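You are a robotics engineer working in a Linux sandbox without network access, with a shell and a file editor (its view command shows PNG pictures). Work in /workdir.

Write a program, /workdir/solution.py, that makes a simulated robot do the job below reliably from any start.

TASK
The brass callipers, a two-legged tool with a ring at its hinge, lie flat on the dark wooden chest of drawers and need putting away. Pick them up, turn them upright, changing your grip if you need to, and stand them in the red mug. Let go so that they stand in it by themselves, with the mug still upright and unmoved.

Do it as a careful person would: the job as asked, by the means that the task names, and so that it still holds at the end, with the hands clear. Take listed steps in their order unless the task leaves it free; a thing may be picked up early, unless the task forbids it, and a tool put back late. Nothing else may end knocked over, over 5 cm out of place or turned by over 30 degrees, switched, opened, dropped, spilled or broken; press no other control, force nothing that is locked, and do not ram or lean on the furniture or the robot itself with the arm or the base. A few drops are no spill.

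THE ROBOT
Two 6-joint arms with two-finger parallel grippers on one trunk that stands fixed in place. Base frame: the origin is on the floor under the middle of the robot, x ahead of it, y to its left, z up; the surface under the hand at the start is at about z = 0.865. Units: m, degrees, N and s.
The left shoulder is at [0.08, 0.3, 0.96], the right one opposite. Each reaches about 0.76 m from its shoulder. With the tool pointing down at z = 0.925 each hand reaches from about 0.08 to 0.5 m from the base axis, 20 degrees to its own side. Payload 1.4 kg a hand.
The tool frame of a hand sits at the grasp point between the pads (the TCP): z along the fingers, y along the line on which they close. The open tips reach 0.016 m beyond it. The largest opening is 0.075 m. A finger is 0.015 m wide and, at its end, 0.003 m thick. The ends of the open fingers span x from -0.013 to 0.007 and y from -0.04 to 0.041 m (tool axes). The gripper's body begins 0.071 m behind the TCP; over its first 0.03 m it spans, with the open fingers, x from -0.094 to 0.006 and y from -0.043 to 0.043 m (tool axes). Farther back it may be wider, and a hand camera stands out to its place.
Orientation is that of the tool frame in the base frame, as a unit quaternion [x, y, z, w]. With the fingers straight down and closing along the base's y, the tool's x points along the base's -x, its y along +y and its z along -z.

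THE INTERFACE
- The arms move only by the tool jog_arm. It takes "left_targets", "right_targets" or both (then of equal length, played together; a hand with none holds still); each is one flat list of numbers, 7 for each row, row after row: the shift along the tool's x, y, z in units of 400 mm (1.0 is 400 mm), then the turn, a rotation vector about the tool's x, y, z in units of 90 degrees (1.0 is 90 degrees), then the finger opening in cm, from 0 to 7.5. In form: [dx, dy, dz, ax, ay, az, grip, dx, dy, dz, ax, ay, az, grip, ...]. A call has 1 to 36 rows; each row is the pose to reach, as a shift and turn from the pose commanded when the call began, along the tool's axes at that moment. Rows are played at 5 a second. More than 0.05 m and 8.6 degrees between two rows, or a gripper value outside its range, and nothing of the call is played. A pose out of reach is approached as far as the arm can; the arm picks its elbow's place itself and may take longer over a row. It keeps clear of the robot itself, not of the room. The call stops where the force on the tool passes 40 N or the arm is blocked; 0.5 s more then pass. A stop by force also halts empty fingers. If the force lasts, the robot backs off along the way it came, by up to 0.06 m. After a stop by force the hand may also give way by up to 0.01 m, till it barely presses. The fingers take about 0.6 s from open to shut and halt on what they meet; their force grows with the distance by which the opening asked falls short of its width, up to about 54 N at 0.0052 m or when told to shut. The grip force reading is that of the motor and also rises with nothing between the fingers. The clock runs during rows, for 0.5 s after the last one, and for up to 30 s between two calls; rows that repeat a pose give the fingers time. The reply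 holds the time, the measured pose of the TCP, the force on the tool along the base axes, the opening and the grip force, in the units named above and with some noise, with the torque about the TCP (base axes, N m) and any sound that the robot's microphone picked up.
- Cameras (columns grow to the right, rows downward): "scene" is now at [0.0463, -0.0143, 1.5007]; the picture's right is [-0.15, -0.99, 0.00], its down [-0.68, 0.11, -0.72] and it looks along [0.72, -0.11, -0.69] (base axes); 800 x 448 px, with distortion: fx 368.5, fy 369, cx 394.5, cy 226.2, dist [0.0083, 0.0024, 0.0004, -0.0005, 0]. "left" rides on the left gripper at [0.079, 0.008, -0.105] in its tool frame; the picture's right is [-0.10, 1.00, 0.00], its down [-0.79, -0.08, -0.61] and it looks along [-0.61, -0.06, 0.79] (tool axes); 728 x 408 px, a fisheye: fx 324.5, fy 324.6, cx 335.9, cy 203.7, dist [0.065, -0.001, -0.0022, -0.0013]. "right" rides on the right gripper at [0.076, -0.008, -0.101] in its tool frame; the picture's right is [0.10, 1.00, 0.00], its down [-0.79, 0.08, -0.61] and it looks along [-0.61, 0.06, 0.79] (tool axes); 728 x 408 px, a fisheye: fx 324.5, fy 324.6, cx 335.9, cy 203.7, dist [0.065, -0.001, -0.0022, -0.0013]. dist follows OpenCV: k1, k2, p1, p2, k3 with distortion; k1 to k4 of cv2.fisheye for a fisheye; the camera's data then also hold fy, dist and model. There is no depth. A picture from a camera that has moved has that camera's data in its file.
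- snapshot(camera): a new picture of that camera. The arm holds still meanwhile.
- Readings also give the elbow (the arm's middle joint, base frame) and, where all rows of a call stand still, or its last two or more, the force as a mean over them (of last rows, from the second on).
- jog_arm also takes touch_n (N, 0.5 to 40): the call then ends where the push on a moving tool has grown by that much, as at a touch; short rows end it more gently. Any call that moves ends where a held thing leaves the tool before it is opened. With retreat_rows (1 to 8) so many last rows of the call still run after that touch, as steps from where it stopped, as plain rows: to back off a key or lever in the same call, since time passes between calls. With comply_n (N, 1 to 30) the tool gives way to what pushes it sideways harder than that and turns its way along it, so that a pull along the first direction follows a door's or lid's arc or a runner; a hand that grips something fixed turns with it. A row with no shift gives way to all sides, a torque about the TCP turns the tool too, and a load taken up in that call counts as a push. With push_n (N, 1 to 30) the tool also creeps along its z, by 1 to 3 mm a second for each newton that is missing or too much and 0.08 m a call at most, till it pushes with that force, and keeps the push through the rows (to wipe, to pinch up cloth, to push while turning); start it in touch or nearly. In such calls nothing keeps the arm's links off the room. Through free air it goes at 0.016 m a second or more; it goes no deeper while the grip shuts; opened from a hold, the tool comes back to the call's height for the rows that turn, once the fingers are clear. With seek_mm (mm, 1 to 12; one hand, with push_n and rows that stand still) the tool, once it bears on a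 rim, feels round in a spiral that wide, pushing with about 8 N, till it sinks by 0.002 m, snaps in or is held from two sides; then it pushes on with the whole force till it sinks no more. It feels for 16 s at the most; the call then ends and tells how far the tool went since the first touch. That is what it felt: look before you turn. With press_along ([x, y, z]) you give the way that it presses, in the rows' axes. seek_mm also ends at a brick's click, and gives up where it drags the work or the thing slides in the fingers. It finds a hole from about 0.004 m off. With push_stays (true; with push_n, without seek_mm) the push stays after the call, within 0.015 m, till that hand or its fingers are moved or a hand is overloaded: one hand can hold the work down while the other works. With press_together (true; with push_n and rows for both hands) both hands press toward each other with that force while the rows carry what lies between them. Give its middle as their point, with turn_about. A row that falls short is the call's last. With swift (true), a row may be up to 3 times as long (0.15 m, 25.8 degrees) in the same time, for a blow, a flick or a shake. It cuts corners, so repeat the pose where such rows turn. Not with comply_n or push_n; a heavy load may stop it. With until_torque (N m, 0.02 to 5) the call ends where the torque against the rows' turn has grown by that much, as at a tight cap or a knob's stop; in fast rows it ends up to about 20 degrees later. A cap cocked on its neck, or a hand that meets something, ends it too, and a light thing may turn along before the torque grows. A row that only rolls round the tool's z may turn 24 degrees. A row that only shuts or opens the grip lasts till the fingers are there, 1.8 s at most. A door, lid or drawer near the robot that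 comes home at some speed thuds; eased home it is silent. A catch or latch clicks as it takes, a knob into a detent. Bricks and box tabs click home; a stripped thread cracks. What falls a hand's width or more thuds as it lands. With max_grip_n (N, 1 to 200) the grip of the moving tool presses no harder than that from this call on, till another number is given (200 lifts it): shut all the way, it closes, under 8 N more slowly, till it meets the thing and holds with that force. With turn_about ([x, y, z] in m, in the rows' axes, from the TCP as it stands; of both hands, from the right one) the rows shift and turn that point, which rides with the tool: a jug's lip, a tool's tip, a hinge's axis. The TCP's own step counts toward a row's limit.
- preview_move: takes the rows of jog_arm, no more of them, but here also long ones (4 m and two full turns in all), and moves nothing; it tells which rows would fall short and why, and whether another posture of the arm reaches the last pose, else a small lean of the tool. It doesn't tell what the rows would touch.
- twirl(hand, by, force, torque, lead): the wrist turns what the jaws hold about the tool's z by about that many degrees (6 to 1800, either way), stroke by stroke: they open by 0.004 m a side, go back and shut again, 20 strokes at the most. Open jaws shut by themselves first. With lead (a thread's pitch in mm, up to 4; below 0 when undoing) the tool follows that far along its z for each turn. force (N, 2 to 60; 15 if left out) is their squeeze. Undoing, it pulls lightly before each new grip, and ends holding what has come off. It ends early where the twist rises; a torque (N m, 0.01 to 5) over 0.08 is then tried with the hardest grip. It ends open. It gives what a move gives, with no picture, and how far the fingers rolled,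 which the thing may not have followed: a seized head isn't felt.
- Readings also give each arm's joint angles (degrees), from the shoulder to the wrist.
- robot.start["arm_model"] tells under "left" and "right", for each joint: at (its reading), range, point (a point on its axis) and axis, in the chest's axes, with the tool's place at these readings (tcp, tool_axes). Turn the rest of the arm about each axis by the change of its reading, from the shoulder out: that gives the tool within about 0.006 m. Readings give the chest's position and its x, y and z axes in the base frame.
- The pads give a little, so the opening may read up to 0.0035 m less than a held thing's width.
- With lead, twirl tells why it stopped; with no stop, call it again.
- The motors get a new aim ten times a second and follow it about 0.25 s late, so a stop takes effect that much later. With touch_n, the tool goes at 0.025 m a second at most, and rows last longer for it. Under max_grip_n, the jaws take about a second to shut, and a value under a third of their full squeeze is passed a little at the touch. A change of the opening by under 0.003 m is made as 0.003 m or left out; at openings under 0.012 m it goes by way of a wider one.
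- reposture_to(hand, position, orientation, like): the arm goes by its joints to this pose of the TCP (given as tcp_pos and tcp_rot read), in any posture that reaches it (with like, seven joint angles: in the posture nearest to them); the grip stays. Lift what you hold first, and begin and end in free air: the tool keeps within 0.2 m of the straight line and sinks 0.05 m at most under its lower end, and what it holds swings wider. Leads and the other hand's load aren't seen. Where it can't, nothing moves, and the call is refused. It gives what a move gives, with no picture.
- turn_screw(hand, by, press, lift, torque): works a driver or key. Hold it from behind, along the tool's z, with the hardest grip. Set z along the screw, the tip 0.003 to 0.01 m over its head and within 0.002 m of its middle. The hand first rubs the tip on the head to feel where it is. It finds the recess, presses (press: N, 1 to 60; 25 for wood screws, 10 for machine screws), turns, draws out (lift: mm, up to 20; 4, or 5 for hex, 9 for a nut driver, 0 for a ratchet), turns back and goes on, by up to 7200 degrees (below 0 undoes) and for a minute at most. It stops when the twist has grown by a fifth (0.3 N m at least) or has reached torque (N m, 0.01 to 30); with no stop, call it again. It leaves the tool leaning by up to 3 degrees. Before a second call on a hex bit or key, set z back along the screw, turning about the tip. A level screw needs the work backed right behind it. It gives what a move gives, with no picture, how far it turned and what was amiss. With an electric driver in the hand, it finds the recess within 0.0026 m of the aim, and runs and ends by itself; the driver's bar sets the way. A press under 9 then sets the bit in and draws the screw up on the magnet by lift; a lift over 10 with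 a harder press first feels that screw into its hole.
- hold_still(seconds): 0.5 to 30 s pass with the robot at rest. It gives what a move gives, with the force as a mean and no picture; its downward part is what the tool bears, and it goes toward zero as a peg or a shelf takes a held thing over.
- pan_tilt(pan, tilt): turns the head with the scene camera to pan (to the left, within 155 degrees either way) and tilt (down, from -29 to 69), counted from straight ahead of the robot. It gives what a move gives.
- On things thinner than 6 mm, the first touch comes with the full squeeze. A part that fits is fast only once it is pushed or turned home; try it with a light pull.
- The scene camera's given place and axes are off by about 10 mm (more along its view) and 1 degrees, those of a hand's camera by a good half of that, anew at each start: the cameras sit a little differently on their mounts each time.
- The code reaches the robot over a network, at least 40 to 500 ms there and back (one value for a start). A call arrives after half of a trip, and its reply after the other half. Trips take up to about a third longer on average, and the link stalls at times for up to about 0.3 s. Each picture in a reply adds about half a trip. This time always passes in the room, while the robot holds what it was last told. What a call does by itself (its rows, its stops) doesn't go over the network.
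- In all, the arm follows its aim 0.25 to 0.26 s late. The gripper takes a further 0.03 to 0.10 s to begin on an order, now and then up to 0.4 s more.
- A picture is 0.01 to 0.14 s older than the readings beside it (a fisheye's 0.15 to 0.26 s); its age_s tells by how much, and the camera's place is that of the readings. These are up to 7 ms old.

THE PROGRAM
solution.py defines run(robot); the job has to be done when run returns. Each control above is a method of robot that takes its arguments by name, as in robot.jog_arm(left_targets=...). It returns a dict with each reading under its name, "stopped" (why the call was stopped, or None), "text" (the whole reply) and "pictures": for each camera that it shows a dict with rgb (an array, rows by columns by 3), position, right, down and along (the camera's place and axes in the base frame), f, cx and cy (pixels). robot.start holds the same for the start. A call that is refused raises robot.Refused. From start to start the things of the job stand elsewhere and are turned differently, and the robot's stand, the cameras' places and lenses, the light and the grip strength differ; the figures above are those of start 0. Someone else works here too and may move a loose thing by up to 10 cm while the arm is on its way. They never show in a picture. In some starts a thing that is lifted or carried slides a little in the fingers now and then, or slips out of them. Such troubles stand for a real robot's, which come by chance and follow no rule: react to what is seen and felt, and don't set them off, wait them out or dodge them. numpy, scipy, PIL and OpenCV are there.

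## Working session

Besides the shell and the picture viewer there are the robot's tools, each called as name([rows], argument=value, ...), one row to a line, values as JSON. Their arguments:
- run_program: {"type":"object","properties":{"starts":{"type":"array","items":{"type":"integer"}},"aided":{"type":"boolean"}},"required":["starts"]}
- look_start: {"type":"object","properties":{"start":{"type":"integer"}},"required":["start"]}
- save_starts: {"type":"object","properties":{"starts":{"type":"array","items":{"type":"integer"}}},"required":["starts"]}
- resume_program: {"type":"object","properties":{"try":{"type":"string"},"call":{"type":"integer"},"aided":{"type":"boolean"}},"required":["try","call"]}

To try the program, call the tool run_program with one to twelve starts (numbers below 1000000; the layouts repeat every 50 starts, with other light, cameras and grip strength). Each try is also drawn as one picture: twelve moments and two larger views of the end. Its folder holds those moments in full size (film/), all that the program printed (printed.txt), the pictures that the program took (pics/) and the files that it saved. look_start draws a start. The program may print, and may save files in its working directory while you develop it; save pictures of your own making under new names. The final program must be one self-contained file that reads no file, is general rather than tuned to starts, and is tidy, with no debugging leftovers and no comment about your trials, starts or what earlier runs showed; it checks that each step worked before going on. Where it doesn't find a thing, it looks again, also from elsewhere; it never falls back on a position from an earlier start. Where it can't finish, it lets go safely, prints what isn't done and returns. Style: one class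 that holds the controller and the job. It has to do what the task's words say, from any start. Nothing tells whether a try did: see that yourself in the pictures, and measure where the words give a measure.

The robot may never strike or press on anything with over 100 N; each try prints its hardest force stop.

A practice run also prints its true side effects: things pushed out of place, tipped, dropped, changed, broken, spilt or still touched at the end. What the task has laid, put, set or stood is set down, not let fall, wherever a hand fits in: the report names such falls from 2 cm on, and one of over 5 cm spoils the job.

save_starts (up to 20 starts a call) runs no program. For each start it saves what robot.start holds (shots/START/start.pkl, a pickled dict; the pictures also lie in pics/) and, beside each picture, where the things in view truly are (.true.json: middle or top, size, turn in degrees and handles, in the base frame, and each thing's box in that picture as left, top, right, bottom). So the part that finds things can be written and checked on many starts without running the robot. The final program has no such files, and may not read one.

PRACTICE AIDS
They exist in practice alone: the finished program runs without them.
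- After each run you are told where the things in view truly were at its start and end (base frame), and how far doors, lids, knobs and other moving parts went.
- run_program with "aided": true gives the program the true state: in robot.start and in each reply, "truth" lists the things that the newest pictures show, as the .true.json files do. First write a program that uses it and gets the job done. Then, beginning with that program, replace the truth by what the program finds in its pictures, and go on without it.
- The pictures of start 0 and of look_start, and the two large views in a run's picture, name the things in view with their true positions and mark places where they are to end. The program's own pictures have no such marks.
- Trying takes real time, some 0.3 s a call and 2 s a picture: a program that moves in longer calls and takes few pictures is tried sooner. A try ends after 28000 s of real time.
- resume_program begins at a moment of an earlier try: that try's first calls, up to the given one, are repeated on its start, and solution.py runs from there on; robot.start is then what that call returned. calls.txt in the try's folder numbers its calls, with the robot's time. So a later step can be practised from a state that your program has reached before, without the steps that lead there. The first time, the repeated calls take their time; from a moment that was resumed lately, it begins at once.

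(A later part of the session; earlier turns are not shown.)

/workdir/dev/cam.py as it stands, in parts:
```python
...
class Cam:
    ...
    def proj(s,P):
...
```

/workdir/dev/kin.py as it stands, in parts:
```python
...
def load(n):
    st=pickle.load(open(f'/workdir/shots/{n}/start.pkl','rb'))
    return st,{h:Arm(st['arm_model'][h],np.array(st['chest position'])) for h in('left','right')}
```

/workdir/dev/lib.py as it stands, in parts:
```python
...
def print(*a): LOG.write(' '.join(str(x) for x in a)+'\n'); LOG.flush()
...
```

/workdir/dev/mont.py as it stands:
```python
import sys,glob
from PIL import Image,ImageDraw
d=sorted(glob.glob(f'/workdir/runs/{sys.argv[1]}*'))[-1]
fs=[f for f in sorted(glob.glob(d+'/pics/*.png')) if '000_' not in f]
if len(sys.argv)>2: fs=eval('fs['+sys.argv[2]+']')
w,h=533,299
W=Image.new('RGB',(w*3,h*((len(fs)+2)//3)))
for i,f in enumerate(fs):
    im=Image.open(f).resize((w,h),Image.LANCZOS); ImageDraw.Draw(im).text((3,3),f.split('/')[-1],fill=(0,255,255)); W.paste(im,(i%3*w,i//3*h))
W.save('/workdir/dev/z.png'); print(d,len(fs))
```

```bash
cd /workdir && python3 -c "
import pickle,numpy as np
st=pickle.load(open('shots/4/start.pkl','rb'))
print(st.keys())
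print(st['text'][:1500])
for h in ('left','right'):
    print(h, st['arm_model'][h])
"; cat shots/4/pics/*scene*.true.json | head -c 2500
```

```text
dict_keys(['stopped', 'text', 'time', 'left_tcp_pos', 'left_tcp_rot', 'left_wrist_force', 'left_moment', 'left_finger_gap', 'left_grip_force', 'left_joint angles', 'left_elbow', 'right_tcp_pos', 'right_tcp_rot', 'right_wrist_force', 'right_moment', 'right_finger_gap', 'right_grip_force', 'right_joint angles', 'right_elbow', 'chest position', 'chest axes', 'head pan, tilt', 'pictures', 'arm_model'])
time: 0.0
left_tcp_pos: [0.3068, 0.3001, 0.8861]
left_tcp_rot: [0.005, 1.0, 0.003, 0.004]
left_wrist_force: [-0.1, -1.3, 0.3]
left_moment: [0.02, -0.01, -0.01]
left_finger_gap: 0.0749
left_grip_force: 0.0
left_joint angles: [0.3, 7.7, 0.0, 118.1, 53.8, 90.4, -0.3]
left_elbow: [0.1149, 0.3001, 1.222]
right_tcp_pos: [0.3979, -0.2997, 0.8856]
right_tcp_rot: [-0.005, 1.0, -0.003, 0.003]
right_wrist_force: [-0.6, -0.3, 0.8]
right_moment: [-0.02, -0.01, 0.01]
right_finger_gap: 0.0749
right_grip_force: 0.1
right_joint angles: [0.2, 26.7, 0.0, 93.2, 59.9, 90.3, -0.3]
right_elbow: [0.198, -0.299, 1.1961]
chest position: [-0.0002, -0.0001, 0.96]
chest axes: [[1.0, 0.0, 0.0], [0.0, 1.0, 0.0], [0.0, 0.0, 1.0]]
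head pan, tilt: [8.7, 51.5]
left {'at': [0.34, 7.72, 0.0, 118.1, 53.81, 90.44, -0.3], 'range': [[-148.0, 173.0], [-88.0, 118.0], [0.0, 0.0], [2.0, 175.0], [-88.0, 88.0], [2.0, 178.0], [-118.0, 118.0]], 'point': [[0.06, 0.3, -0.0409], [0.08, 0.2999, 0.0], [0.08, 0.2999, 0.0], [0.1155, 0.2996, 0.2616], [0.3492, 0.2983, 0.1669], [0.3892, 0.2981, 0.0931], [0.3499, 0.2986, 0.0576]], 'axis': [[0.0, 0.0, -1.0], [0.0059, 1.0, 0.0], [0.0, 0.0, 0.0], [0.0059, 1.0, 0.0], [0.0059, 1.0, 0.0], [1.0, -0.0059, 0.0065], [-0.0065, -0.0077, 1.0]], 'slides': [False, False, False, False, False, False, False], 'tcp': [0.3068, 0.3001, -0.0737], 'tool_axes': [[-0.9999, 0.0112, -0.0064], [0.0111, 0.9999, 0.0077], [0.0065, 0.0077, -1.0]]}
right {'at': [0.25, 26.65, 0.0, 93.19, 59.88, 90.3, -0.35], 'range': [[-148.0, 173.0], [-88.0, 118.0], [0.0, 0.0], [2.0, 175.0], [-88.0, 88.0], [2.0, 178.0], [-118.0, 118.0]], 'point': [[0.06, -0.3, -0.0409], [0.08, -0.2999, 0.0], [0.08, -0.2999, 0.0], [0.1984, -0.2994, 0.2359], [0.4408, -0.2983, 0.1661], [0.4807, -0.2982, 0.0923], [0.4413, -0.2985, 0.0568]], 'axis': [[0.0, 0.0, 1.0], [-0.0043, 1.0, 0.0], [0.0, 0.0, 0.0], [-0.0043, 1.0, 0.0], [-0.0043, 1.0, 0.0], [-1.0, -0.0043, -0.0049], [0.0049, -0.0052, -1.0]], 'slides': [False, False, False, False, False, False, False], 'tcp': [0.398, -0.2997, -0.0744], 'tool_axes': [[-0.9999, -0.0104, -0.0049], [-0.0104, 0.9999, -0.0053], [0.0049, -0.0052, -1.0]]}
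{"time_s": 0.0, "things": [{"name": "brass map callipers", "centre": [0.623, -0.02, 0.872], "size": [0.058, 0.01, 0.19], "yaw": -90.0, "tilt": 88, "foot_top_z": [0.863, 0.88], "box": [426, 185, 446, 235]}, {"name": "red mug", "top": [0.487, 0.204, 0.872], "size": [0.051, 0.051], "yaw": -129.0}, {"name": "magnifying glass", "centre": [0.54, -0.22, 0.874], "size": [0.19, 0.083, 0.018], "yaw": -90.0, "tilt": 0, "foot_top_z": [0.865, 0.883], "handles": [[0.54, -0.172, 0.874]], "box": [475, 229, 547, 256]}, {"name": "wax tin", "centre": [0.53, -0.42, 0.876], "size": [0.09, 0.09, 0.022], "yaw": -90.0, "tilt": 0, "foot_top_z": [0.865, 0.887], "box": [593, 243, 617, 269]}, {"name": "mug", "centre": [0.476, 0.19, 0.912], "size": [0.116, 0.078, 0.095], "yaw": -129.0, "tilt": 0, "foot_top_z": [0.865, 0.96], "handles": [[0.442, 0.149, 0.92]], "box": [331, 202, 369, 248]}, {"name": "plan chest paper drawer", "centre": [0.578, -0.19, 0.754], "handles": [[0.379, -0.19, 0.754]], "moves": "slides", "axis": [-1.0, 0.0, 0.0], "now": 0.0, "shut_open": [0.0, 0.344], "box": [324, 264, 669, 334]}, {"name": "duster", "centre": [0.53, -0.55, 0.88], "corners": [[0.56, -0.595, 0.88], [0.56, -0.505, 0.88], [0.5, -0.505, 0.88], [0.5, -0.595, 0.88]], "top_z": 0.895, "box": [625, 243, 681, 274]}, {"name": "polishing pad", "centre": [0.68, -0.42, 0.88], "corners": [[0.71, -0.465, 0.88], [0.71, -0.375, 0.88], [0.65, -0.375, 0.88], [0.65, -0.465, 0.88]], "top_z": 0.895, "box": [560, 195, 572, 217]}, {"name": "plan chest prints drawer", "centre": [0.578, -0.19, 0.632], "handles": [[0.379, -0.19, 0.632]], "moves": "slides", "axis": [-1.0, 0.0, 0.0], "now": 0.0, "shut_open": [0.0, 0.344], "box": [332, 285, 663, 348]}, {"name": "book", "centre": [0.652, 0.403, 0.9], "size": [0.024, 0.136, 0.199], "yaw": -90.0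, "tilt": 0, "foot_top_z": [0.8, 0.999], "box": [276, 136, 318, 217]}, {"name": "book", "centre": [0.656, 0.432, 0.901], "size": [0.031, 0.142, 0.202], "yaw": -90.0, "tilt": 0, "foot_top_z": [0.8, 1.002], "box": [264, 134, 296, 184]}, {"name": "book", "centre": [0.662, 0.493, 0.911], "size": [0.028, 0.148, 0.222], "yaw": -90.0, "tilt": 0, "foot_top_z": [0.8, 1.022], "box": [239, 123, 269, 183]}, {"name": "book", "centre": [0.68, 0.463, 0.918], "size": [0.028, 0.161, 0.237], "yaw": -90.0, "tilt": 0, "foot_top_z": [0.8, 1.037], "box": [251, 118, 291, 184]}, {"name": "wax drawer", "centre": [0.776, -0.3, 1.071], "handles": [[0.708, -0.3, 1.061]], "moves": "slides", "axis": [-1.0, 0.0, 0.0], "
```

```bash
cd /workdir && python3 dev/mont.py 008
```

```text
/workdir/runs/008_start4 13
```

View /workdir/dev/z.png

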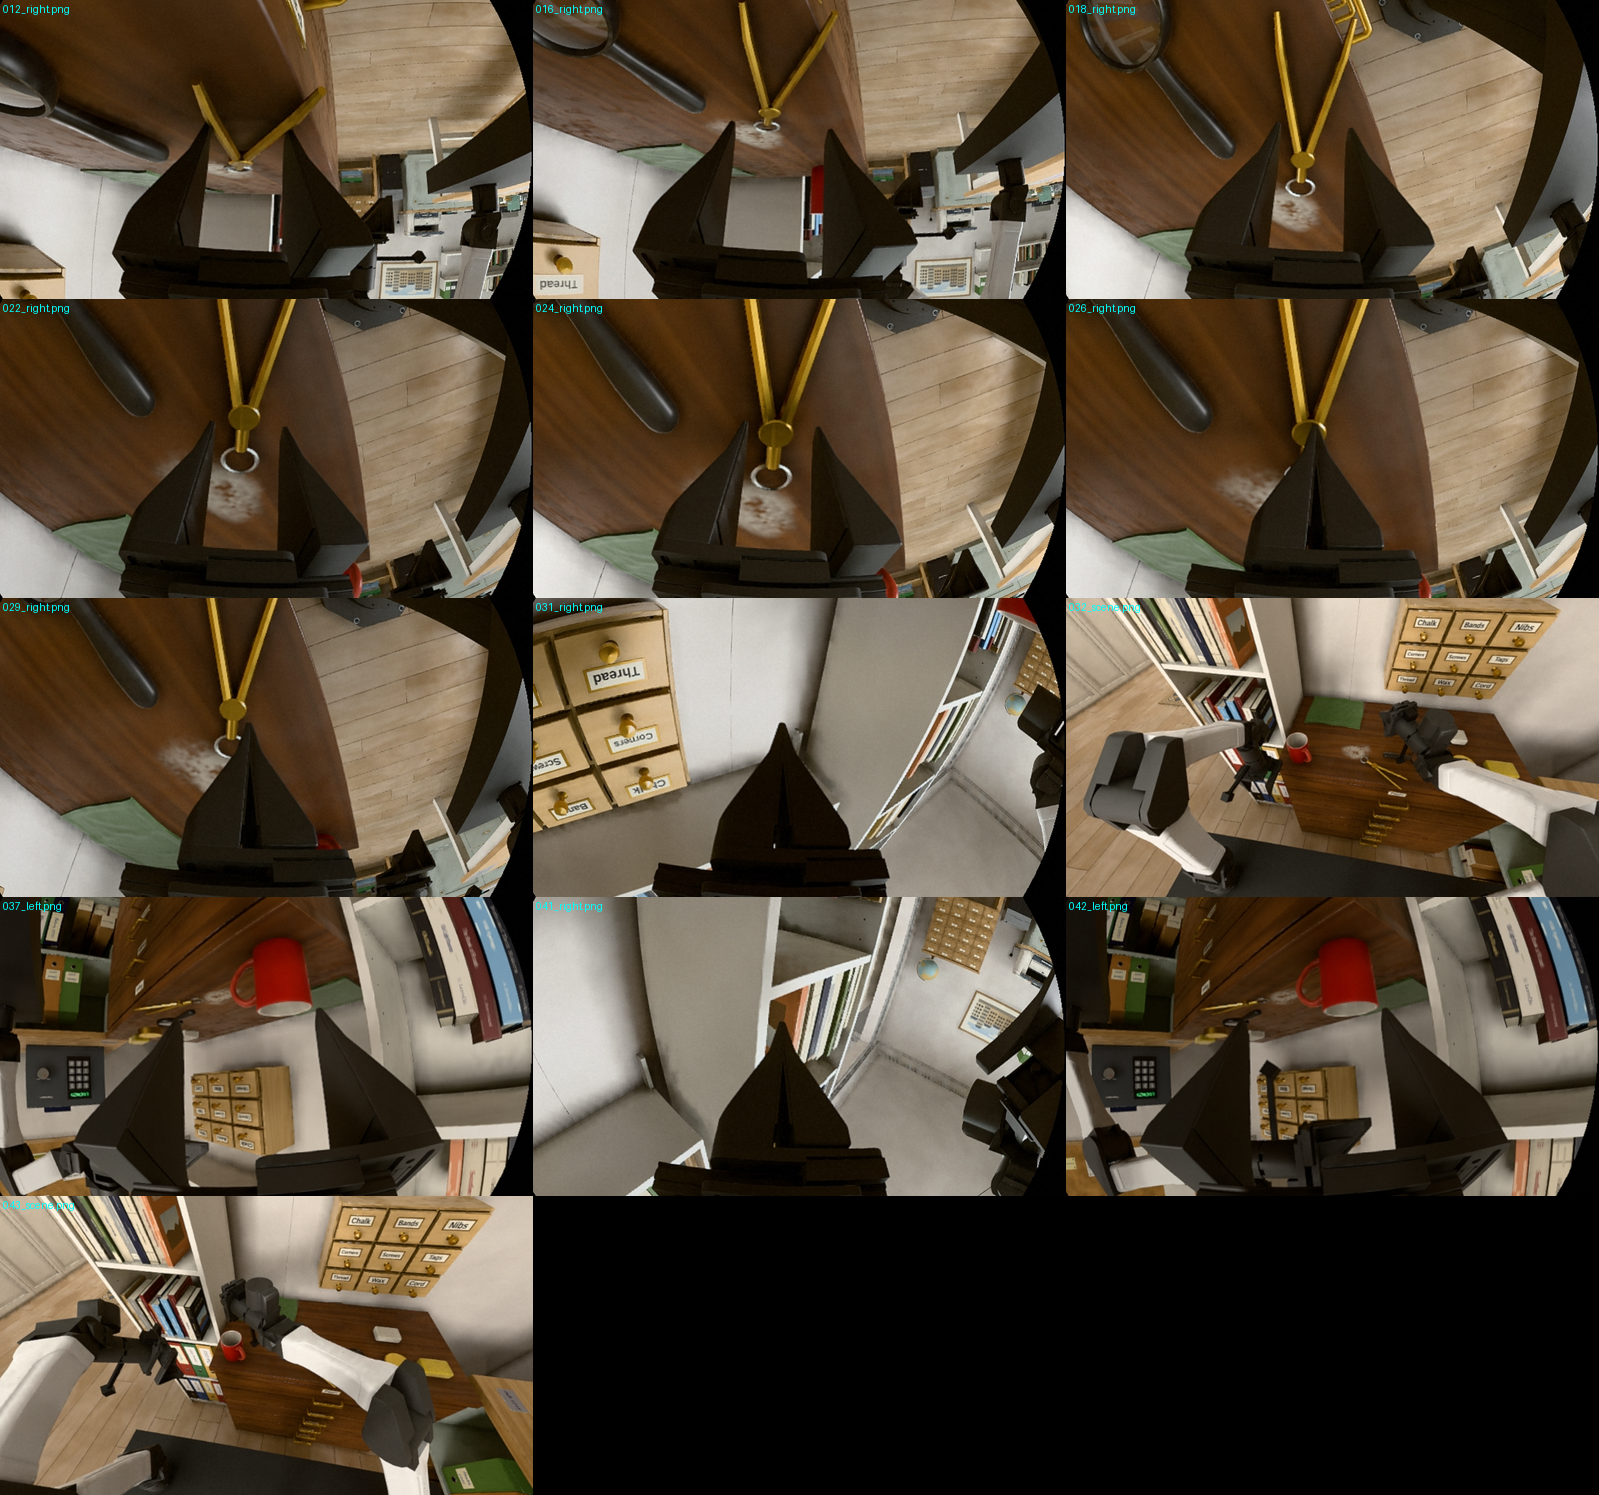

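```bash
cd /workdir && python3 -c "
import pickle,numpy as np
for run in ('003_start0','006_start4','008_start4'):
    L=pickle.load(open(f'runs/{run}/log.pkl','rb'))
    for i,(tag,r) in enumerate(L):
        if r.get('pictures'):
            k=list(r['pictures'])[0]; t=[x for x in r.get('truth',[]) if 'callip' in x['name']]
            print(run,i,k,np.round(r['pictures'][k]['position'],3),t and (t[0]['centre'],t[0]['yaw'],t[0]['tilt']))
L=pickle.load(open('runs/008_start4/log.pkl','rb'))
for i in (16,17): print(L[i][1]['text'][:600])
"
python3 - <<'E'
import sys; sys.path.insert(0,'/workdir/dev')
import pickle,numpy as np,cv2
from cam import Cam
L=pickle.load(open('/workdir/runs/008_start4/log.pkl','rb'))
ps=[r['pictures']['right'] for t,r in L if 'right' in r.get('pictures',{})]
ims=[cv2.resize(p['rgb'][0:300,200:480],None,fx=2.6,fy=2.6,interpolation=cv2.INTER_CUBIC) for p in (ps[2],ps[4])]
cv2.imwrite('/workdir/dev/z.png',np.hstack(ims)[...,::-1])
E
```

```text
003_start0 3 right [ 0.36  -0.082  1.08 ] ([0.523, -0.02, 0.872], -90.0, 88)
003_start0 6 right [ 0.34  -0.027  0.994] ([0.523, -0.02, 0.872], -90.0, 88)
003_start0 9 right [ 0.425 -0.026  0.971] ([0.523, -0.02, 0.872], -90.0, 88)
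003_start0 10 scene [ 0.046 -0.014  1.501] ([0.523, -0.02, 0.872], -90.0, 88)
003_start0 12 scene [ 0.062 -0.     1.552] ([0.523, -0.02, 0.872], -90.0, 88)
006_start4 2 right [ 0.397 -0.03   0.982] ([0.623, -0.02, 0.872], -90.0, 88)
006_start4 6 right [ 0.449 -0.028  0.938] ([0.623, -0.02, 0.872], -90.0, 88)
006_start4 8 right [ 0.448 -0.029  0.925] ([0.623, -0.02, 0.872], -90.0, 88)
006_start4 10 right [ 0.449 -0.029  0.923] ([0.626, -0.021, 0.872], -88.0, 88)
006_start4 12 right [ 0.429 -0.03   0.952] ([0.604, -0.024, 0.892], -88.0, 90)
006_start4 13 scene [0.038 0.013 1.488] ([0.604, -0.024, 0.892], -88.0, 90)
006_start4 15 right [ 0.399 -0.117  0.958] ([0.591, -0.029, 0.87], -86.0, 89)
006_start4 16 scene [0.038 0.013 1.488] ([0.591, -0.029, 0.87], -86.0, 89)
006_start4 20 right [ 0.399 -0.116  0.966] ([0.59, -0.019, 0.87], -96.0, 89)
006_start4 22 right [ 0.447 -0.072  0.989] ([0.59, -0.019, 0.87], -96.0, 89)
006_start4 26 right [ 0.448 -0.072  0.989] ([0.59, -0.019, 0.87], -96.0, 89)
006_start4 28 right [ 0.427 -0.08   0.985] ([0.59, -0.019, 0.87], -96.0, 89)
006_start4 30 right [ 0.427 -0.08   0.985] ([0.59, -0.019, 0.87], -96.0, 89)
006_start4 32 right [ 0.414 -0.201  0.791] ([0.59, -0.019, 0.87], -96.0, 89)
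006_start4 34 right [ 0.414 -0.201  0.791] ([0.59, -0.019, 0.87], -96.0, 89)
006_start4 35 scene [0.038 0.013 1.488] ([0.59, -0.019, 0.87], -96.0, 89)
006_start4 42 right [0.424 0.128 1.022] ([0.59, -0.019, 0.87], -96.0, 89)
006_start4 43 left [0.183 0.335 1.121] ([0.59, -0.019, 0.87], -96.0, 89)
006_start4 44 scene [0.038 0.013 1.488] ([0.59, -0.019, 0.87], -96.0, 89)
008_start4 9 right [ 0.393 -0.274  0.922] ([0.466, -0.121, 0.87], -29.0, 90)
008_start4 12 right [ 0.386 -0.278  0.977] ([0.465, -0.121, 0.87], -30.0, 90)
008_start4 14 right [ 0.408 -0.222  1.036] ([0.465, -0.121, 0.87], -30.0, 90)
008_start4 17 right [ 0.44  -0.17   1.015] ([0.465, -0.121, 0.87], -30.0, 90)
008_start4 19 right [ 0.441 -0.169  0.998] ([0.465, -0.121, 0.87], -30.0, 90)
008_start4 21 right [ 0.441 -0.169  0.999] ([0.465, -0.121, 0.87], -30.0, 90)
008_start4 23 right [ 0.423 -0.181  1.041] ([0.465, -0.121, 0.87], -30.0, 90)
008_start4 25 right [ 0.45  -0.134  0.996] ([0.465, -0.121, 0.87], -30.0, 90)
008_start4 26 scene [0.038 0.013 1.488] ([0.465, -0.121, 0.87], -30.0, 90)
008_start4 30 left [0.206 0.409 1.05 ] ([0.465, -0.121, 0.87], -30.0, 90)
008_start4 34 right [0.426 0.118 1.046] ([0.465, -0.121, 0.87], -30.0, 90)
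008_start4 35 left [0.205 0.409 1.05 ] ([0.465, -0.121, 0.87], -30.0, 90)
008_start4 36 scene [0.038 0.013 1.488] ([0.465, -0.121, 0.87], -30.0, 90)
time: 23.8
left_tcp_pos: [0.3068, 0.2999, 0.8861]
left_tcp_rot: [0.006, 1.0, 0.004, 0.004]
left_wrist_force: [0.0, -0.5, -0.8]
left_moment: [-0.03, -0.03, -0.02]
left_finger_gap: 0.0749
left_grip_force: 0.2
left_joint angles: [0.4, 7.7, 0.0, 118.1, 53.8, 90.5, -0.3]
left_elbow: [0.1149, 0.3001, 1.222]
right_tcp_pos: [0.4772, -0.095, 0.9139]
right_tcp_rot: [-0.499, 0.866, 0.003, 0.023]
right_wrist_force: [0.4, -0.8, 0.8]
right_moment: [0.03, 0.01, 0.04]
right_finger_gap: 0.0399
right_grip_force: 0.0
right_joint angles: [28.8, 58.9, 0.0, 31.2, 87.3, 89.6, -31.1]
right_elbow: [0.2759, -0.1812, 1.
taken
```

View /workdir/dev/z.png

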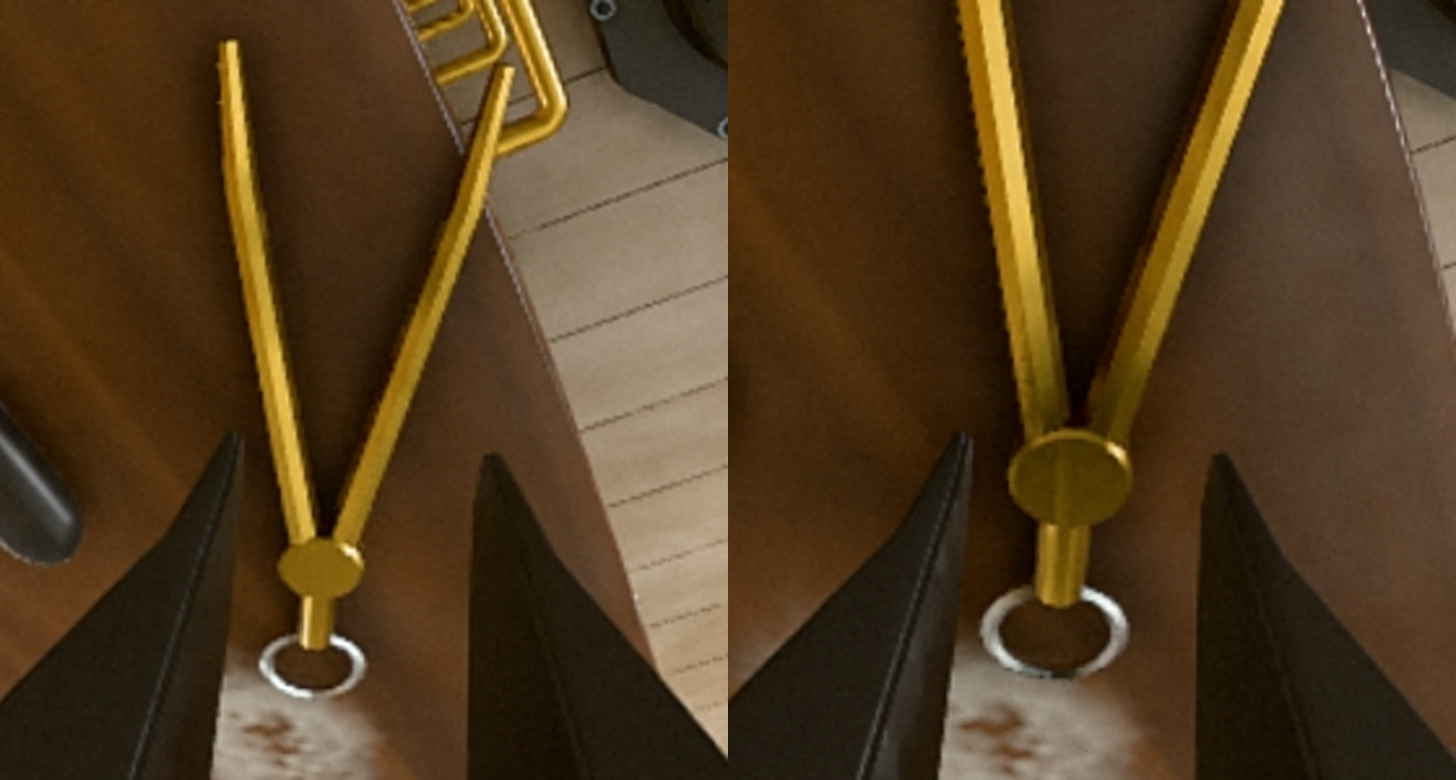

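```bash
cd /workdir && python3 - <<'E'
import sys; sys.path.insert(0,'/workdir/dev')
import pickle,numpy as np,cv2,json
from cam import Cam
def crop(p,P,r):
    c=Cam(p); u,v=c.proj(P); im=cv2.getRectSubPix(p['rgb'],(2*r,2*r),(float(u),float(v)))
    return cv2.resize(im,(380,380),interpolation=cv2.INTER_CUBIC)
L=pickle.load(open('runs/008_start4/log.pkl','rb'))
ims=[crop(L[30][1]['pictures']['left'],[0.487,0.204,0.91],90),crop(L[36][1]['pictures']['scene'],[0.487,0.204,0.91],45)]
L=pickle.load(open('runs/006_start4/log.pkl','rb'))
ims+=[crop(L[43][1]['pictures']['left'],[0.487,0.204,0.91],70)]
for s in (0,2,8,12,21):
    st=pickle.load(open(f'shots/{s}/start.pkl','rb'))
    t={x['name']:x for x in json.load(open(f'shots/{s}/pics/000_scene.true.json'))['things']}
    ims.append(crop(st['pictures']['scene'],np.array(t['red mug']['top'])+[0,0,.04],45))
cv2.imwrite('dev/z.png',np.vstack([np.hstack(ims[:4]),np.hstack(ims[4:])])[...,::-1])
E
```

```text
(no output)
```

View /workdir/dev/z.png

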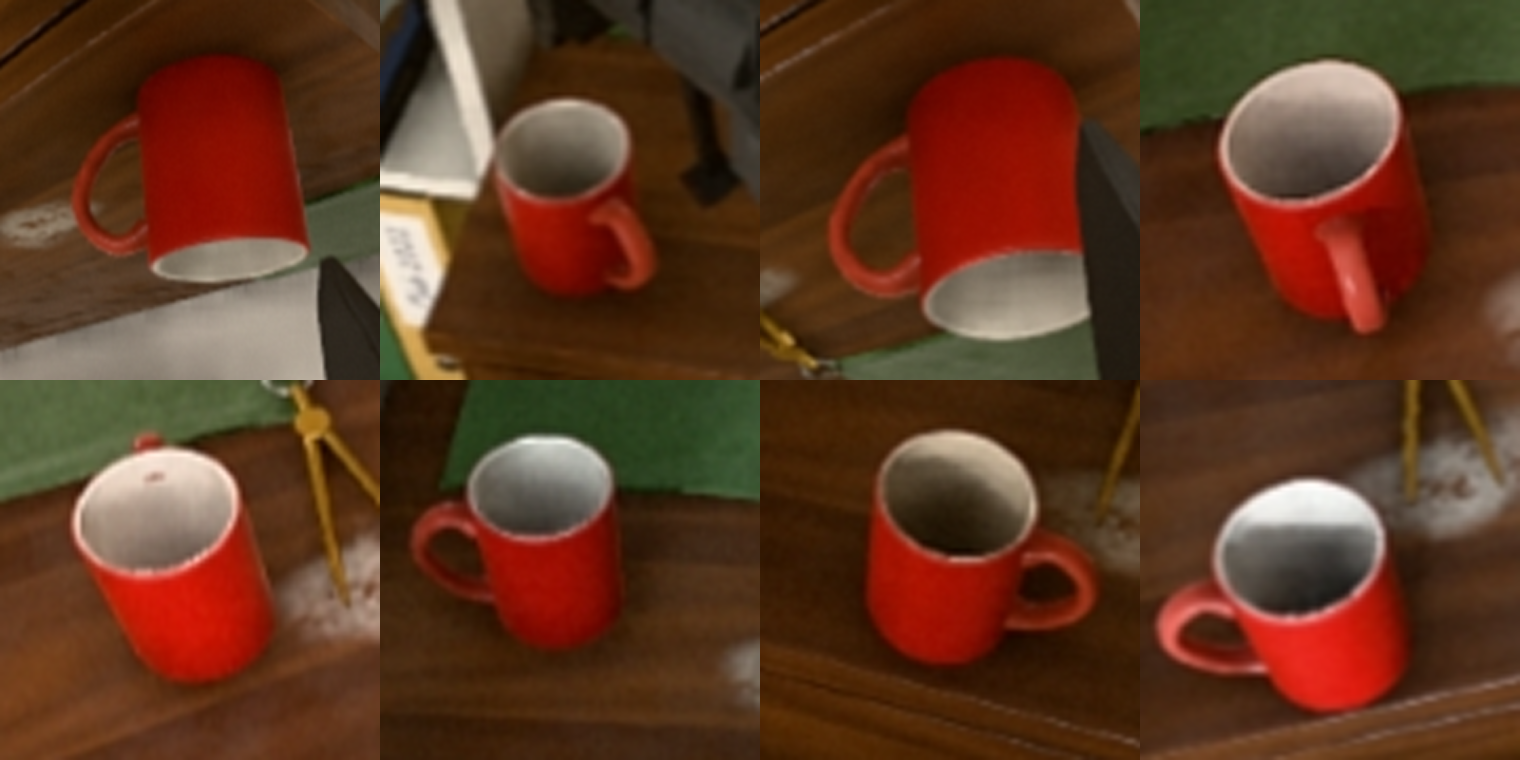

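```bash
mkdir -p /workdir/dev/src && cd /workdir && cat > dev/src/a_head.py <<'E'
"""Stand the brass callipers, ring up, in the red mug.

The callipers are carried by their hinge, taken from above so that the legs hang down once the
hand is level.  Where the hinge is beyond such a grip they are first drawn nearer by the legs.
Things are found by fitting their outlines to the pictures.
"""
import cv2
import numpy as np
from scipy import ndimage
from scipy.spatial.transform import Rotation

TOP = 0.865                       # height of the chest's top
UP = np.array([0.0, 0.0, 1.0])
SIDE = {'left': 1, 'right': -1}
OTHER = {'left': 'right', 'right': 'left'}


# ------------------------------------------------------------------------------------ geometry

def turn(axis, degrees):
    """Rotation matrices about one base axis, for a number or an array of angles."""
    angle = np.radians(np.asarray(degrees, float))
    vector = angle.reshape(-1, 1) * np.eye(3)['xyz'.index(axis)]
    return Rotation.from_rotvec(vector).as_matrix().reshape(angle.shape + (3, 3))


def orient(yaw, tilt):
    """Tool axes with the fingers tilted from straight down toward the heading yaw."""
    return turn('z', yaw) @ turn('y', -np.asarray(tilt, float)) @ np.diag([-1.0, 1.0, -1.0])


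def rotation(vector):
    return Rotation.from_rotvec(vector, degrees=True).as_matrix()


def rotation_vector(matrix):
    return Rotation.from_matrix(matrix).as_rotvec(degrees=True)


def carry(points, pos, rot):
    """Points of a body in the base frame, for one pose of it or for an array of poses."""
    return np.asarray(points) @ np.swapaxes(rot, -1, -2) + np.asarray(pos)[..., None, :]


def unit(vector):
    return vector / np.linalg.norm(vector, axis=-1, keepdims=True)


def heading(vector):
    return np.degrees(np.arctan2(vector[..., 1], vector[..., 0]))


def wrap(degrees):
    return (degrees + 180) % 360 - 180


def circle(centre, radius, axis, count=32):
    angle = np.linspace(0, 2 * np.pi, count, endpoint=False)[:, None]
    first, second = np.roll(np.eye(3), -'xyz'.index(axis), 0)[1:]
    return np.asarray(centre) + radius * (np.cos(angle) * first + np.sin(angle) * second)


def joint_margin(hand, pos, rot):
    """Degrees that the tightest joint has left at these tool poses; negative out of reach."""
    wrist = pos + rot @ [-0.044, 0, -0.1665] - [0.06, 0.3 * SIDE[hand], 0.96]
    x, y, z = np.moveaxis(turn('z', -heading(wrist)) @ rot, -1, 0)
    pitch = np.arctan2(z[..., 0], z[..., 2]) % (2 * np.pi)
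    out = np.hypot(wrist[..., 0], wrist[..., 1]) - 0.02 - 0.074 * np.sin(pitch)
    rise = wrist[..., 2] - 0.074 * np.cos(pitch)
    upper, lower = 0.264, 0.2523
    cosine = (out ** 2 + rise ** 2 - upper ** 2 - lower ** 2) / (2 * upper * lower)
    bend = np.arccos(np.clip(cosine, -1, 1))
    shoulder = np.arctan2(out, rise) - np.arctan2(lower * np.sin(bend), upper + lower * cosine)
    nod = np.degrees(pitch - shoulder - bend) - 13.76
    across = np.stack([np.cos(pitch), 0 * pitch, -np.sin(pitch)], -1)
    roll = np.degrees(np.arctan2((y * across).sum(-1), (x * across).sum(-1)))
    swing = np.degrees(np.arcsin(np.clip(z[..., 1], -1, 1)))
    return np.min([np.degrees(bend) - 10, 155 - np.degrees(bend), 88 - abs(nod),
                   80 - abs(swing), 118 - abs(roll)], 0)


# -------------------------------------------------------------------------------------- shapes
# A shape is a list of convex parts, each given by points.  The callipers' frame sits in the
# hinge, x toward the ring and z across their flat; the mug's sits under its middle.

LEG_LENGTH = 0.132
HINGE_RADIUS = 0.0105
LEG = [(-0.004, 0.0030, 0.0036), (-0.097, 0.0215, 0.0036), (-LEG_LENGTH, 0.025, 0.0020)]
CALLIPERS = [np.vstack([circle([x, side * y, 0], r, 'x', 12) for x, y, r in LEG[i:i + 2]])
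             for side in (1, -1) for i in (0, 1)]
CALLIPERS += [np.vstack([circle([0, 0, z], HINGE_RADIUS, 'z') for z in (-0.005, 0.005)]),
              np.vstack([circle([x, 0, 0], 0.0033, 'x', 12) for x in (0.005, 0.030)])]
TIPS = np.array([-LEG_LENGTH, 0, 0])
LYING_HEIGHT = TOP + 0.005

MUG_RADIUS, MUG_HEIGHT, MUG_FLOOR = 0.039, 0.095, 0.007
MUG_RIM = [circle([0, 0, MUG_HEIGHT], MUG_RADIUS, 'z', 48)]
MUG_WALL = [np.vstack([circle([0, 0, 0], MUG_RADIUS - 0.004, 'z', 48),
                       circle([0, 0, 0.005], MUG_RADIUS, 'z', 48), MUG_RIM[0]])]


# -------------------------------------------------------------------------------------- vision

def view_of(picture):
    """A picture with its camera as arrays."""
    axes = np.array([picture['right'], picture['down'], picture['along']], float).T
    left, _, right = np.linalg.svd(axes)
    return {'rgb': picture['rgb'].astype(np.float32), 'rot': left @ right,
            'pos': np.array(picture['position'], float),
            'focal': np.array([picture['f'], picture.get('fy', picture['f'])]),
            'centre': np.array([picture['cx'], picture['cy']]),
            'dist': list(picture.get('dist', [])) + [0.0] * 5,
            'fisheye': picture.get('model') == 'fisheye'}


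def project(view, points):
    x, y, z = np.moveaxis((points - view['pos']) @ view['rot'], -1, 0)
    k = view['dist']
    if view['fisheye']:
        radius = np.hypot(x, y) + 1e-12
        angle = np.arctan2(radius, z)
        gain = angle * np.polyval([k[3], k[2], k[1], k[0], 1], np.minimum(angle, 1.4) ** 2) / radius
        u, v = x * gain, y * gain
    else:
        x, y = x / np.maximum(z, 1e-3), y / np.maximum(z, 1e-3)
        square = x * x + y * y
        gain = np.polyval([k[4], k[1], k[0], 1], np.minimum(square, 3))
        u = x * gain + 2 * k[2] * x * y + k[3] * (square + 2 * x * x)
        v = y * gain + 2 * k[3] * x * y + k[2] * (square + 2 * y * y)
    return np.stack([u, v], -1) * view['focal'] + view['centre']


def sample(image, pixels, outside=0.0):
    if image.ndim == 3:
        return np.stack([sample(plane, pixels, outside) for plane in np.moveaxis(image, -1, 0)], -1)
    return ndimage.map_coordinates(image, [pixels[..., 1], pixels[..., 0]], order=1, cval=outside)


def plane_grid(xs, ys, z):
    x, y = np.meshgrid(xs, ys, indexing='ij')
    return np.stack([x, y, np.full_like(x, z)], -1)


def wood_colour(view):
    """The middle colour of the brown that the camera sees on the work top."""
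    grid = plane_grid(np.arange(0.40, 0.70, 0.005), np.arange(-0.40, 0.25, 0.005), TOP)
    colours = sample(view['rgb'], project(view, grid)).reshape(-1, 3)
    r, g, b = colours.T
    brown = (r - b > 0.4 * r + 5) & (g - b > 0.15 * (r - b)) & (g - b < 0.63 * (r - b))
    return np.median(colours[brown], 0) if brown.sum() > 30 else np.array([80.0, 45.0, 15.0])


def colour_maps(view):
    """How much each pixel looks like brass, red glaze and white glaze, from 0 to 1."""
    r, g, b = np.moveaxis(cv2.GaussianBlur(view['rgb'], (0, 0), 0.6), -1, 0)
    wood = wood_colour(view)
    yellow = g - b - (r - b) * (wood[1] - wood[2]) / (wood[0] - wood[2])
    brass = np.minimum(yellow, 2 * (r - g)) / (r + g + 60) / 0.09
    red = np.minimum(-yellow / (r + 40) / 0.2, (r - g) / (r + 20) / 0.5)
    white = (np.minimum(g, b) - wood[2]) / (1.5 * wood[0])
    return {name: np.clip(image, 0, 1).astype(np.float32)
            for name, image in (('brass', brass), ('red', red), ('white', white))}


def silhouette(view, parts, pos, rot, spacing=3.0):
    """Points round a shape as the camera sees it, and their outward normals in the picture."""
    eye = (view['pos'] - pos) @ rot
    middle = np.vstack(parts).mean(0) - eye
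    ahead = unit(middle)
    right = unit(np.cross(ahead, [0.31, 0.52, 0.79]))
    frame = np.stack([right, np.cross(ahead, right), ahead], -1)

    def flatten(points):
        local = (points - eye) @ frame
        return (local[:, :2] / local[:, 2:] * view['focal'][0]).astype(np.float32)

    hulls = [part[cv2.convexHull(flatten(part), returnPoints=False)[:, 0]] for part in parts]
    flats = [flatten(hull) for hull in hulls]
    points, tangents = [], []
    for hull, flat in zip(hulls, flats):
        edges = np.roll(hull, -1, 0) - hull
        ends = np.r_[0, np.cumsum(np.linalg.norm(np.roll(flat, -1, 0) - flat, axis=1))]
        where = np.interp(np.arange(0.5, ends[-1], spacing), ends, np.arange(len(ends)))
        index = where.astype(int) % len(hull)
        along = hull[index] + edges[index] * (where % 1)[:, None]
        keep = [all(cv2.pointPolygonTest(other, p.tolist(), True) < 0.3 for other in flats
                    if other is not flat) for p in flatten(along)]
        points.append(along[keep])
        tangents.append(unit(edges[index][keep]))
    points, tangents = np.vstack(points), np.vstack(tangents)
    step = unit(project(view, carry(points + 1e-4 * tangents, pos, rot))
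                - project(view, carry(points, pos, rot)))
    return points, np.stack([step[:, 1], -step[:, 0]], -1)


def fit_outline(view, layers, pos, rot, spread, reaches):
    """Move a shape till its outline lies on the edges of the pictures that go with it.

    layers holds (image, parts) pairs, spread the expected error of the given pose (three
    shifts, three turns, base axes) and reaches how many pixels to search in each round.
    Gives the pose and, for each layer, the share of the outline that found its edge.
    """
    spread = np.asarray(spread, float)

    def place(x):
        return pos + x[:3] * spread[:3], rotation(x[3:] * spread[3:]) @ rot

    x = np.zeros(6)
    for reach in reaches:
        offsets = np.arange(-reach - 1, reach + 1.1, 0.25)
        rows, misses, strengths = [], [], []
        for image, parts in layers:
            points, normals = silhouette(view, parts, *place(x))
            pixels = project(view, carry(points, *place(x)))
            lines = pixels[:, None] + normals[:, None] * offsets[:, None]
            profile = sample(image, lines, np.nan)
            drop = np.nan_to_num(profile[:, :-8] - profile[:, 8:])
            drop = ndimage.gaussian_filter1d(drop, 1.5, axis=1)
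            best = np.argmax(drop * np.exp(-0.5 * (offsets[4:-4] / reach) ** 2), 1)
            misses.append(offsets[4:-4][best])
            strengths.append(np.clip((drop.max(1) - 0.08) / 0.15, 0, 1))
            rows.append(np.stack([((project(view, carry(points, *place(x + 0.01 * axis))) - pixels)
                                   * normals).sum(1) * 100 for axis in np.eye(6)], -1))
        slope, miss, strength = np.vstack(rows), np.hstack(misses), np.hstack(strengths)
        step = np.zeros(6)
        for scale in np.linspace(reach, max(0.7, reach / 4), 5):
            weight = strength / (1 + ((miss - slope @ step) / scale) ** 2) ** 2 / 2
            step = np.linalg.solve(slope.T * weight @ slope + np.eye(6), slope.T * weight @ miss - x)
        x += step
    shares = [np.mean(s * (abs(m - r @ step) < 1.5)) for r, m, s in zip(rows, misses, strengths)]
    return *place(x), shares


def search_callipers(view, brass, xs, ys, yaws, step=0.002):
    """The best match of callipers lying with the hinge within xs and ys: score, place, heading."""
    pad = 0.15
    grid = plane_grid(np.arange(xs[0] - pad, xs[1] + pad, step),
                      np.arange(ys[0] - pad, ys[1] + pad, step), LYING_HEIGHT)
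    flat = cv2.GaussianBlur(sample(brass, project(view, grid)), (0, 0), 1.0)
    border = int(pad / step)
    hinges = np.argwhere(cv2.blur(flat, (5, 5))[border:-border, border:-border] > 0.25) + border
    along = np.linspace(-0.045, -0.122, 12)
    spine = np.interp(-along, [-x for x, _, _ in LEG], [y for _, y, _ in LEG])
    lines = [np.c_[along, spine], np.c_[along, -spine]]
    lines.append(np.c_[np.linspace(-0.008, 0.025, 12), np.zeros(12)])
    flanks = np.array([0.011, 0.011, 0.018])[:, None, None] * [0, 1]
    probes = np.array([lines, lines + flanks, lines - flanks])
    best = (0.0, None, None)
    for yaw in yaws if len(hinges) else []:
        shifts = np.rint(probes @ turn('z', yaw)[:2, :2].T / step).astype(int)
        cells = hinges[:, None, None, None] + shifts
        values = flat[cells[..., 0], cells[..., 1]]
        ridge = (values[:, 0] - values[:, 1:].max(1)).mean(-1)
        score = (ridge.min(-1) + ridge.mean(-1)) / 2
        if score.max() > best[0]:
            best = (score.max(), grid[tuple(hinges[score.argmax()])], yaw)
    return best


def search_mug(view, maps, xs, ys):
    """The best match of the mug standing within xs and ys: score and place."""
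    places = plane_grid(np.arange(*xs, 0.006), np.arange(*ys, 0.006), TOP).reshape(-1, 3)
    facing = turn('z', heading(view['pos'] - places))
    ring = circle([0, 0, 0], 1, 'z', 16)
    near = ring[ring[:, 0] > 0.3] * MUG_RADIUS
    wall = np.vstack([near + z * UP for z in (0.015, 0.045, 0.075)])
    beside = [[0, side * (MUG_RADIUS + 0.012), z] for side in (1, -1) for z in (0.02, 0.05, 0.08)]
    mouth = ring * (MUG_RADIUS - 0.006) + MUG_HEIGHT * UP

    def mean(name, points):
        return sample(maps[name], project(view, carry(points, places, facing))).mean(-1)

    score = (mean('red', wall) - mean('red', beside) - mean('red', mouth)
             + np.minimum(mean('white', mouth), 0.5)) / 1.5
    return score.max(), places[score.argmax()]
E
cat > dev/v1.py <<'E'
import sys,time,pickle,json; sys.path.insert(0,'/workdir/dev/src')
from a_head import *
out=[]
for s in range(30):
    st=pickle.load(open(f'/workdir/shots/{s}/start.pkl','rb'))
    t={x['name']:x for x in json.load(open(f'/workdir/shots/{s}/pics/000_scene.true.json'))['things']}
    v=view_of(st['pictures']['scene']); t0=time.time(); m=colour_maps(v)
    sc,p,yaw=search_callipers(v,m['brass'],(0.3,0.85),(-0.6,0.4),np.arange(-180,180,3))
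    t1=time.time()
    P,R,sh=fit_outline(v,[(m['brass'],CALLIPERS)],p,turn('z',yaw),[.01,.01,.001,.5,.5,5],(3,2,2))
    t2=time.time()
    ms,mp=search_mug(v,m,(0.28,0.85),(-0.6,0.4))
    MP,MR,msh=fit_outline(v,[(m['red'],MUG_WALL),(m['white'],MUG_RIM)],mp,np.eye(3),[.015,.015,.001,.5,.5,.01],(5,3,2))
    tc=np.array(t['brass map callipers']['centre'])+[0.037,0,0]
    tm=np.array(t['red mug']['top']) if 'red mug' in t else np.zeros(3)
    print(s,'cal %.2f'%sc,np.round((P-tc)[:2]*1000),'yaw %.1f'%heading(R[:,0]),np.round(sh,2),'| mug %.2f'%ms,np.round((MP-tm)[:2]*1000),np.round((MP-mp)[:2]*1000),np.round(msh,2),'t %.1f %.1f %.1f'%(t1-t0,t2-t1,time.time()-t2))
E
python3 dev/v1.py
```

```text
0 cal 0.62 [ 5. -1.] yaw 0.6 [1.] | mug 0.89 [-3. -1.] [-6. -4.] [0.61 1.  ] t 0.4 0.0 0.1
1 cal 0.44 [-24.  -7.] yaw -0.7 [0.98] | mug 0.97 [-30.  -5.] [-6. -3.] [0.56 0.94] t 2.6 0.0 0.1
2 cal 0.58 [5. 2.] yaw -1.2 [0.97] | mug 0.91 [-1.  4.] [-5.  0.] [0.66 1.  ] t 1.0 0.0 0.1
3 cal 0.50 [ 9. 19.] yaw -1.0 [0.97] | mug 0.86 [11. 18.] [-5. -0.] [0.63 1.  ] t 0.7 0.0 0.1
4 cal 0.36 [-6. -7.] yaw -0.6 [0.82] | mug 0.92 [-13.  -5.] [-10.  -5.] [0.55 0.93] t 1.4 0.0 0.1
5 cal 0.57 [6. 7.] yaw -0.2 [0.99] | mug 0.94 [-2. 12.] [-10.  -3.] [0.61 0.94] t 0.6 0.0 0.1
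6 cal 0.47 [-9.  2.] yaw 0.2 [0.95] | mug 0.77 [-14.  -0.] [-6. -2.] [0.64 1.  ] t 1.1 0.0 0.1
7 cal 0.57 [30. 15.] yaw -0.4 [1.] | mug 0.97 [18. 19.] [-8. -2.] [0.6  0.61] t 0.5 0.0 0.1
8 cal 0.55 [21.  9.] yaw 0.0 [0.98] | mug 0.82 [14. 13.] [-19.  -6.] [0.6  0.76] t 0.8 0.0 0.1
9 cal 0.58 [12.  7.] yaw -0.8 [0.98] | mug 0.90 [6. 5.] [-3.  1.] [0.63 0.83] t 0.7 0.0 0.1
10 cal 0.40 [15. 11.] yaw 0.8 [0.91] | mug 0.95 [ 7. 11.] [-3.  0.] [0.63 0.9 ] t 1.7 0.0 0.1
11 cal 0.43 [ 16. -14.] yaw -1.1 [0.95] | mug 0.92 [ 12. -15.] [-6.  1.] [0.66 1.  ] t 2.3 0.0 0.1
12 cal 0.38 [16.  4.] yaw -0.3 [0.89] | mug 0.84 [9. 4.] [-9. -0.] [0.56 1.  ] t 1.7 0.0 0.1
13 cal 0.44 [6. 7.] yaw -1.4 [0.92] | mug 0.89 [4. 6.] [-6.  1.] [0.59 0.99] t 0.8 0.0 0.1
14 cal 0.50 [5. 4.] yaw 0.8 [0.93] | mug 0.96 [-4.  3.] [-6.  0.] [0.63 1.  ] t 0.7 0.0 0.1
15 cal 0.41 [15. -4.] yaw -0.4 [0.86] | mug 0.84 [ 7. -0.] [-9.  1.] [0.58 0.96] t 1.1 0.0 0.1
16 cal 0.48 [32. -3.] yaw -1.0 [1.] | mug 0.84 [19.  1.] [-9.  2.] [0.55 0.71] t 1.2 0.0 0.1
17 cal 0.44 [14.  9.] yaw -0.5 [0.91] | mug 0.94 [ 7. 10.] [-4. -4.] [0.58 0.86] t 1.1 0.0 0.1
18 cal 0.50 [3. 3.] yaw -0.5 [0.94] | mug 0.84 [-3.  4.] [-16.   1.] [0.6 1. ] t 1.1 0.0 0.1
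19 cal 0.61 [21.  1.] yaw -1.2 [0.95] | mug 0.85 [15.  2.] [-1. -4.] [0.61 1.  ] t 1.3 0.0 0.1
20 cal 0.49 [-5.  7.] yaw -0.5 [0.9] | mug 0.76 [-6.  4.] [-5.  0.] [0.65 1.  ] t 0.6 0.0 0.1
21 cal 0.62 [-18.   7.] yaw -0.1 [0.94] | mug 0.72 [-19.   7.] [-7. -3.] [0.55 1.  ] t 0.7 0.0 0.1
22 cal 0.41 [-1. 13.] yaw -0.1 [0.89] | mug 0.84 [458. 205.] [-14.  -5.] [0.53 0.83] t 1.1 0.0 0.1
23 cal 0.48 [13.  9.] yaw -0.4 [0.92] | mug 0.90 [3. 9.] [-9.  1.] [0.56 1.  ] t 0.7 0.0 0.1
24 cal 0.55 [ 5. -7.] yaw -0.9 [0.95] | mug 0.91 [ 3. -5.] [-3.  2.] [0.64 1.  ] t 0.9 0.0 0.1
25 cal 0.52 [7. 8.] yaw -0.1 [0.98] | mug 0.93 [-2. 11.] [-7. -4.] [0.62 0.84] t 0.8 0.0 0.1
26 cal 0.54 [-11.  -1.] yaw -0.6 [0.91] | mug 0.78 [-9. -7.] [-7. -6.] [0.64 0.99] t 0.8 0.0 0.1
27 cal 0.48 [-9.  3.] yaw -0.0 [0.94] | mug 0.87 [-14.   2.] [-13.  -0.] [0.58 1.  ] t 1.1 0.0 0.1
28 cal 0.57 [-8. 11.] yaw 0.3 [0.96] | mug 0.92 [-10.  10.] [-7. -2.] [0.62 1.  ] t 0.7 0.0 0.1
29 cal 0.56 [13. 10.] yaw 0.2 [0.99] | mug 0.83 [ 6. 10.] [-4. -3.] [0.63 1.  ] t 0.8 0.0 0.1
```

```bash
cd /workdir && cat > dev/v2.py <<'E'
import sys,time,pickle,json; sys.path.insert(0,'/workdir/dev/src')
from a_head import *
def draw(v,layers,P,R,centre,r,size=500):
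    u=project(v,np.asarray(centre)); z=size/(2*r)
    M=np.array([[z,0,size/2-z*u[0]],[0,z,size/2-z*u[1]]])
    im=cv2.warpAffine(v['rgb'],M,(size,size),flags=cv2.INTER_CUBIC).clip(0,255).astype(np.uint8)
    for parts in layers:
        pts,n=silhouette(v,parts,P,R); px=project(v,carry(pts,P,R))
        for p in px*z+M[:,2]: cv2.circle(im,tuple(np.rint(p*16).astype(int).tolist()),16,(0,255,255),-1,cv2.LINE_AA,4)
    return im
if __name__=='__main__':
  ims=[]
  for run,ids in (('003_start0',(3,6,9)),('006_start4',(2,6,20)),('008_start4',(12,14,17,19,23))):
    L=pickle.load(open(f'/workdir/runs/{run}/log.pkl','rb'))
    for i in ids:
        r=L[i][1]; v=view_of(r['pictures']['right']); m=colour_maps(v); t=[x for x in r['truth'] if 'callip' in x['name']][0]
        y0=t['yaw']+90; h=np.array(t['centre'])+0.04*turn('z',y0)[:,0]
        sc,p,yaw=search_callipers(v,m['brass'],(h[0]-.06,h[0]+.06),(h[1]-.06,h[1]+.06),y0+np.arange(-30,31,2))
        if p is None: print(run,i,'none'); continue
        P,R,sh=fit_outline(v,[(m['brass'],CALLIPERS)],p,turn('z',yaw),[.02,.02,.012,3,3,5],(12,10,7,5,3,2))
        print(run,i,'%.2f'%sc,np.round((p-h)*1000),yaw-y0,np.round((P-h)*1000,1),np.round(rotation_vector(R@turn('z',-y0)),1),np.round(sh,2))
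        c=P-0.045*R[:,0]; ext=np.linalg.norm(project(v,P+0.05*R[:,0])-project(v,P-0.135*R[:,0]))
        ims.append(draw(v,[CALLIPERS],P,R,c,min(170,ext*0.62),400))
  while len(ims)%4: ims.append(ims[0]*0)
  cv2.imwrite('/workdir/dev/z.png',np.vstack([np.hstack(ims[i:i+4]) for i in range(0,len(ims),4)])[...,::-1])
E
python3 dev/v2.py
```

```text
003_start0 3 0.72 [ 2. -8. -2.] 0.0 [ 20.   -1.8 -16.5] [-1.1 -3.1  0.6] [0.94]
003_start0 6 0.67 [-8.  0. -2.] 2.0 [ 19.8  -1.  -13.2] [ 1.6 -3.8  0.7] [0.94]
003_start0 9 0.45 [12. -6. -2.] -2.0 [14.5 -3.8 -0.1] [-1.6 -6.5 -0.7] [0.43]
006_start4 2 0.65 [12.  0. -2.] 0.0 [5.6 0.5 4.8] [ 0.3 -3.1 -0. ] [0.9]
006_start4 6 0.61 [ 4.  0. -2.] 0.0 [ 0.6 -0.8  3.3] [-2.3 -2.3 -1.1] [0.89]
006_start4 20 0.68 [-6.  4.  0.] 2.0 [ 3.5 -0.7  1.4] [-1.7 -1.2 -0.9] [0.96]
008_start4 12 0.66 [-2. -6.  0.] 0.0 [ 1.  -1.8 -6.4] [-3.8 -1.4 -0.3] [0.9]
008_start4 14 0.68 [2. 2. 0.] 0.0 [-1.7 -1.5 -0.4] [-3.   0.   0.6] [0.9]
008_start4 17 0.45 [ 2. 10.  0.] 2.0 [-2.2 -1.4  7.6] [-1.2 -3.2  0.5] [0.49]
008_start4 19 0.45 [ 2. 10.  0.] 2.0 [-3.4 -3.2 11.5] [ 2.4 -0.7  0.3] [0.49]
008_start4 23 0.49 [2. 2. 0.] 0.0 [-3.8 -6.2  9.8] [-0.4 -1.7  0.6] [0.54]
```

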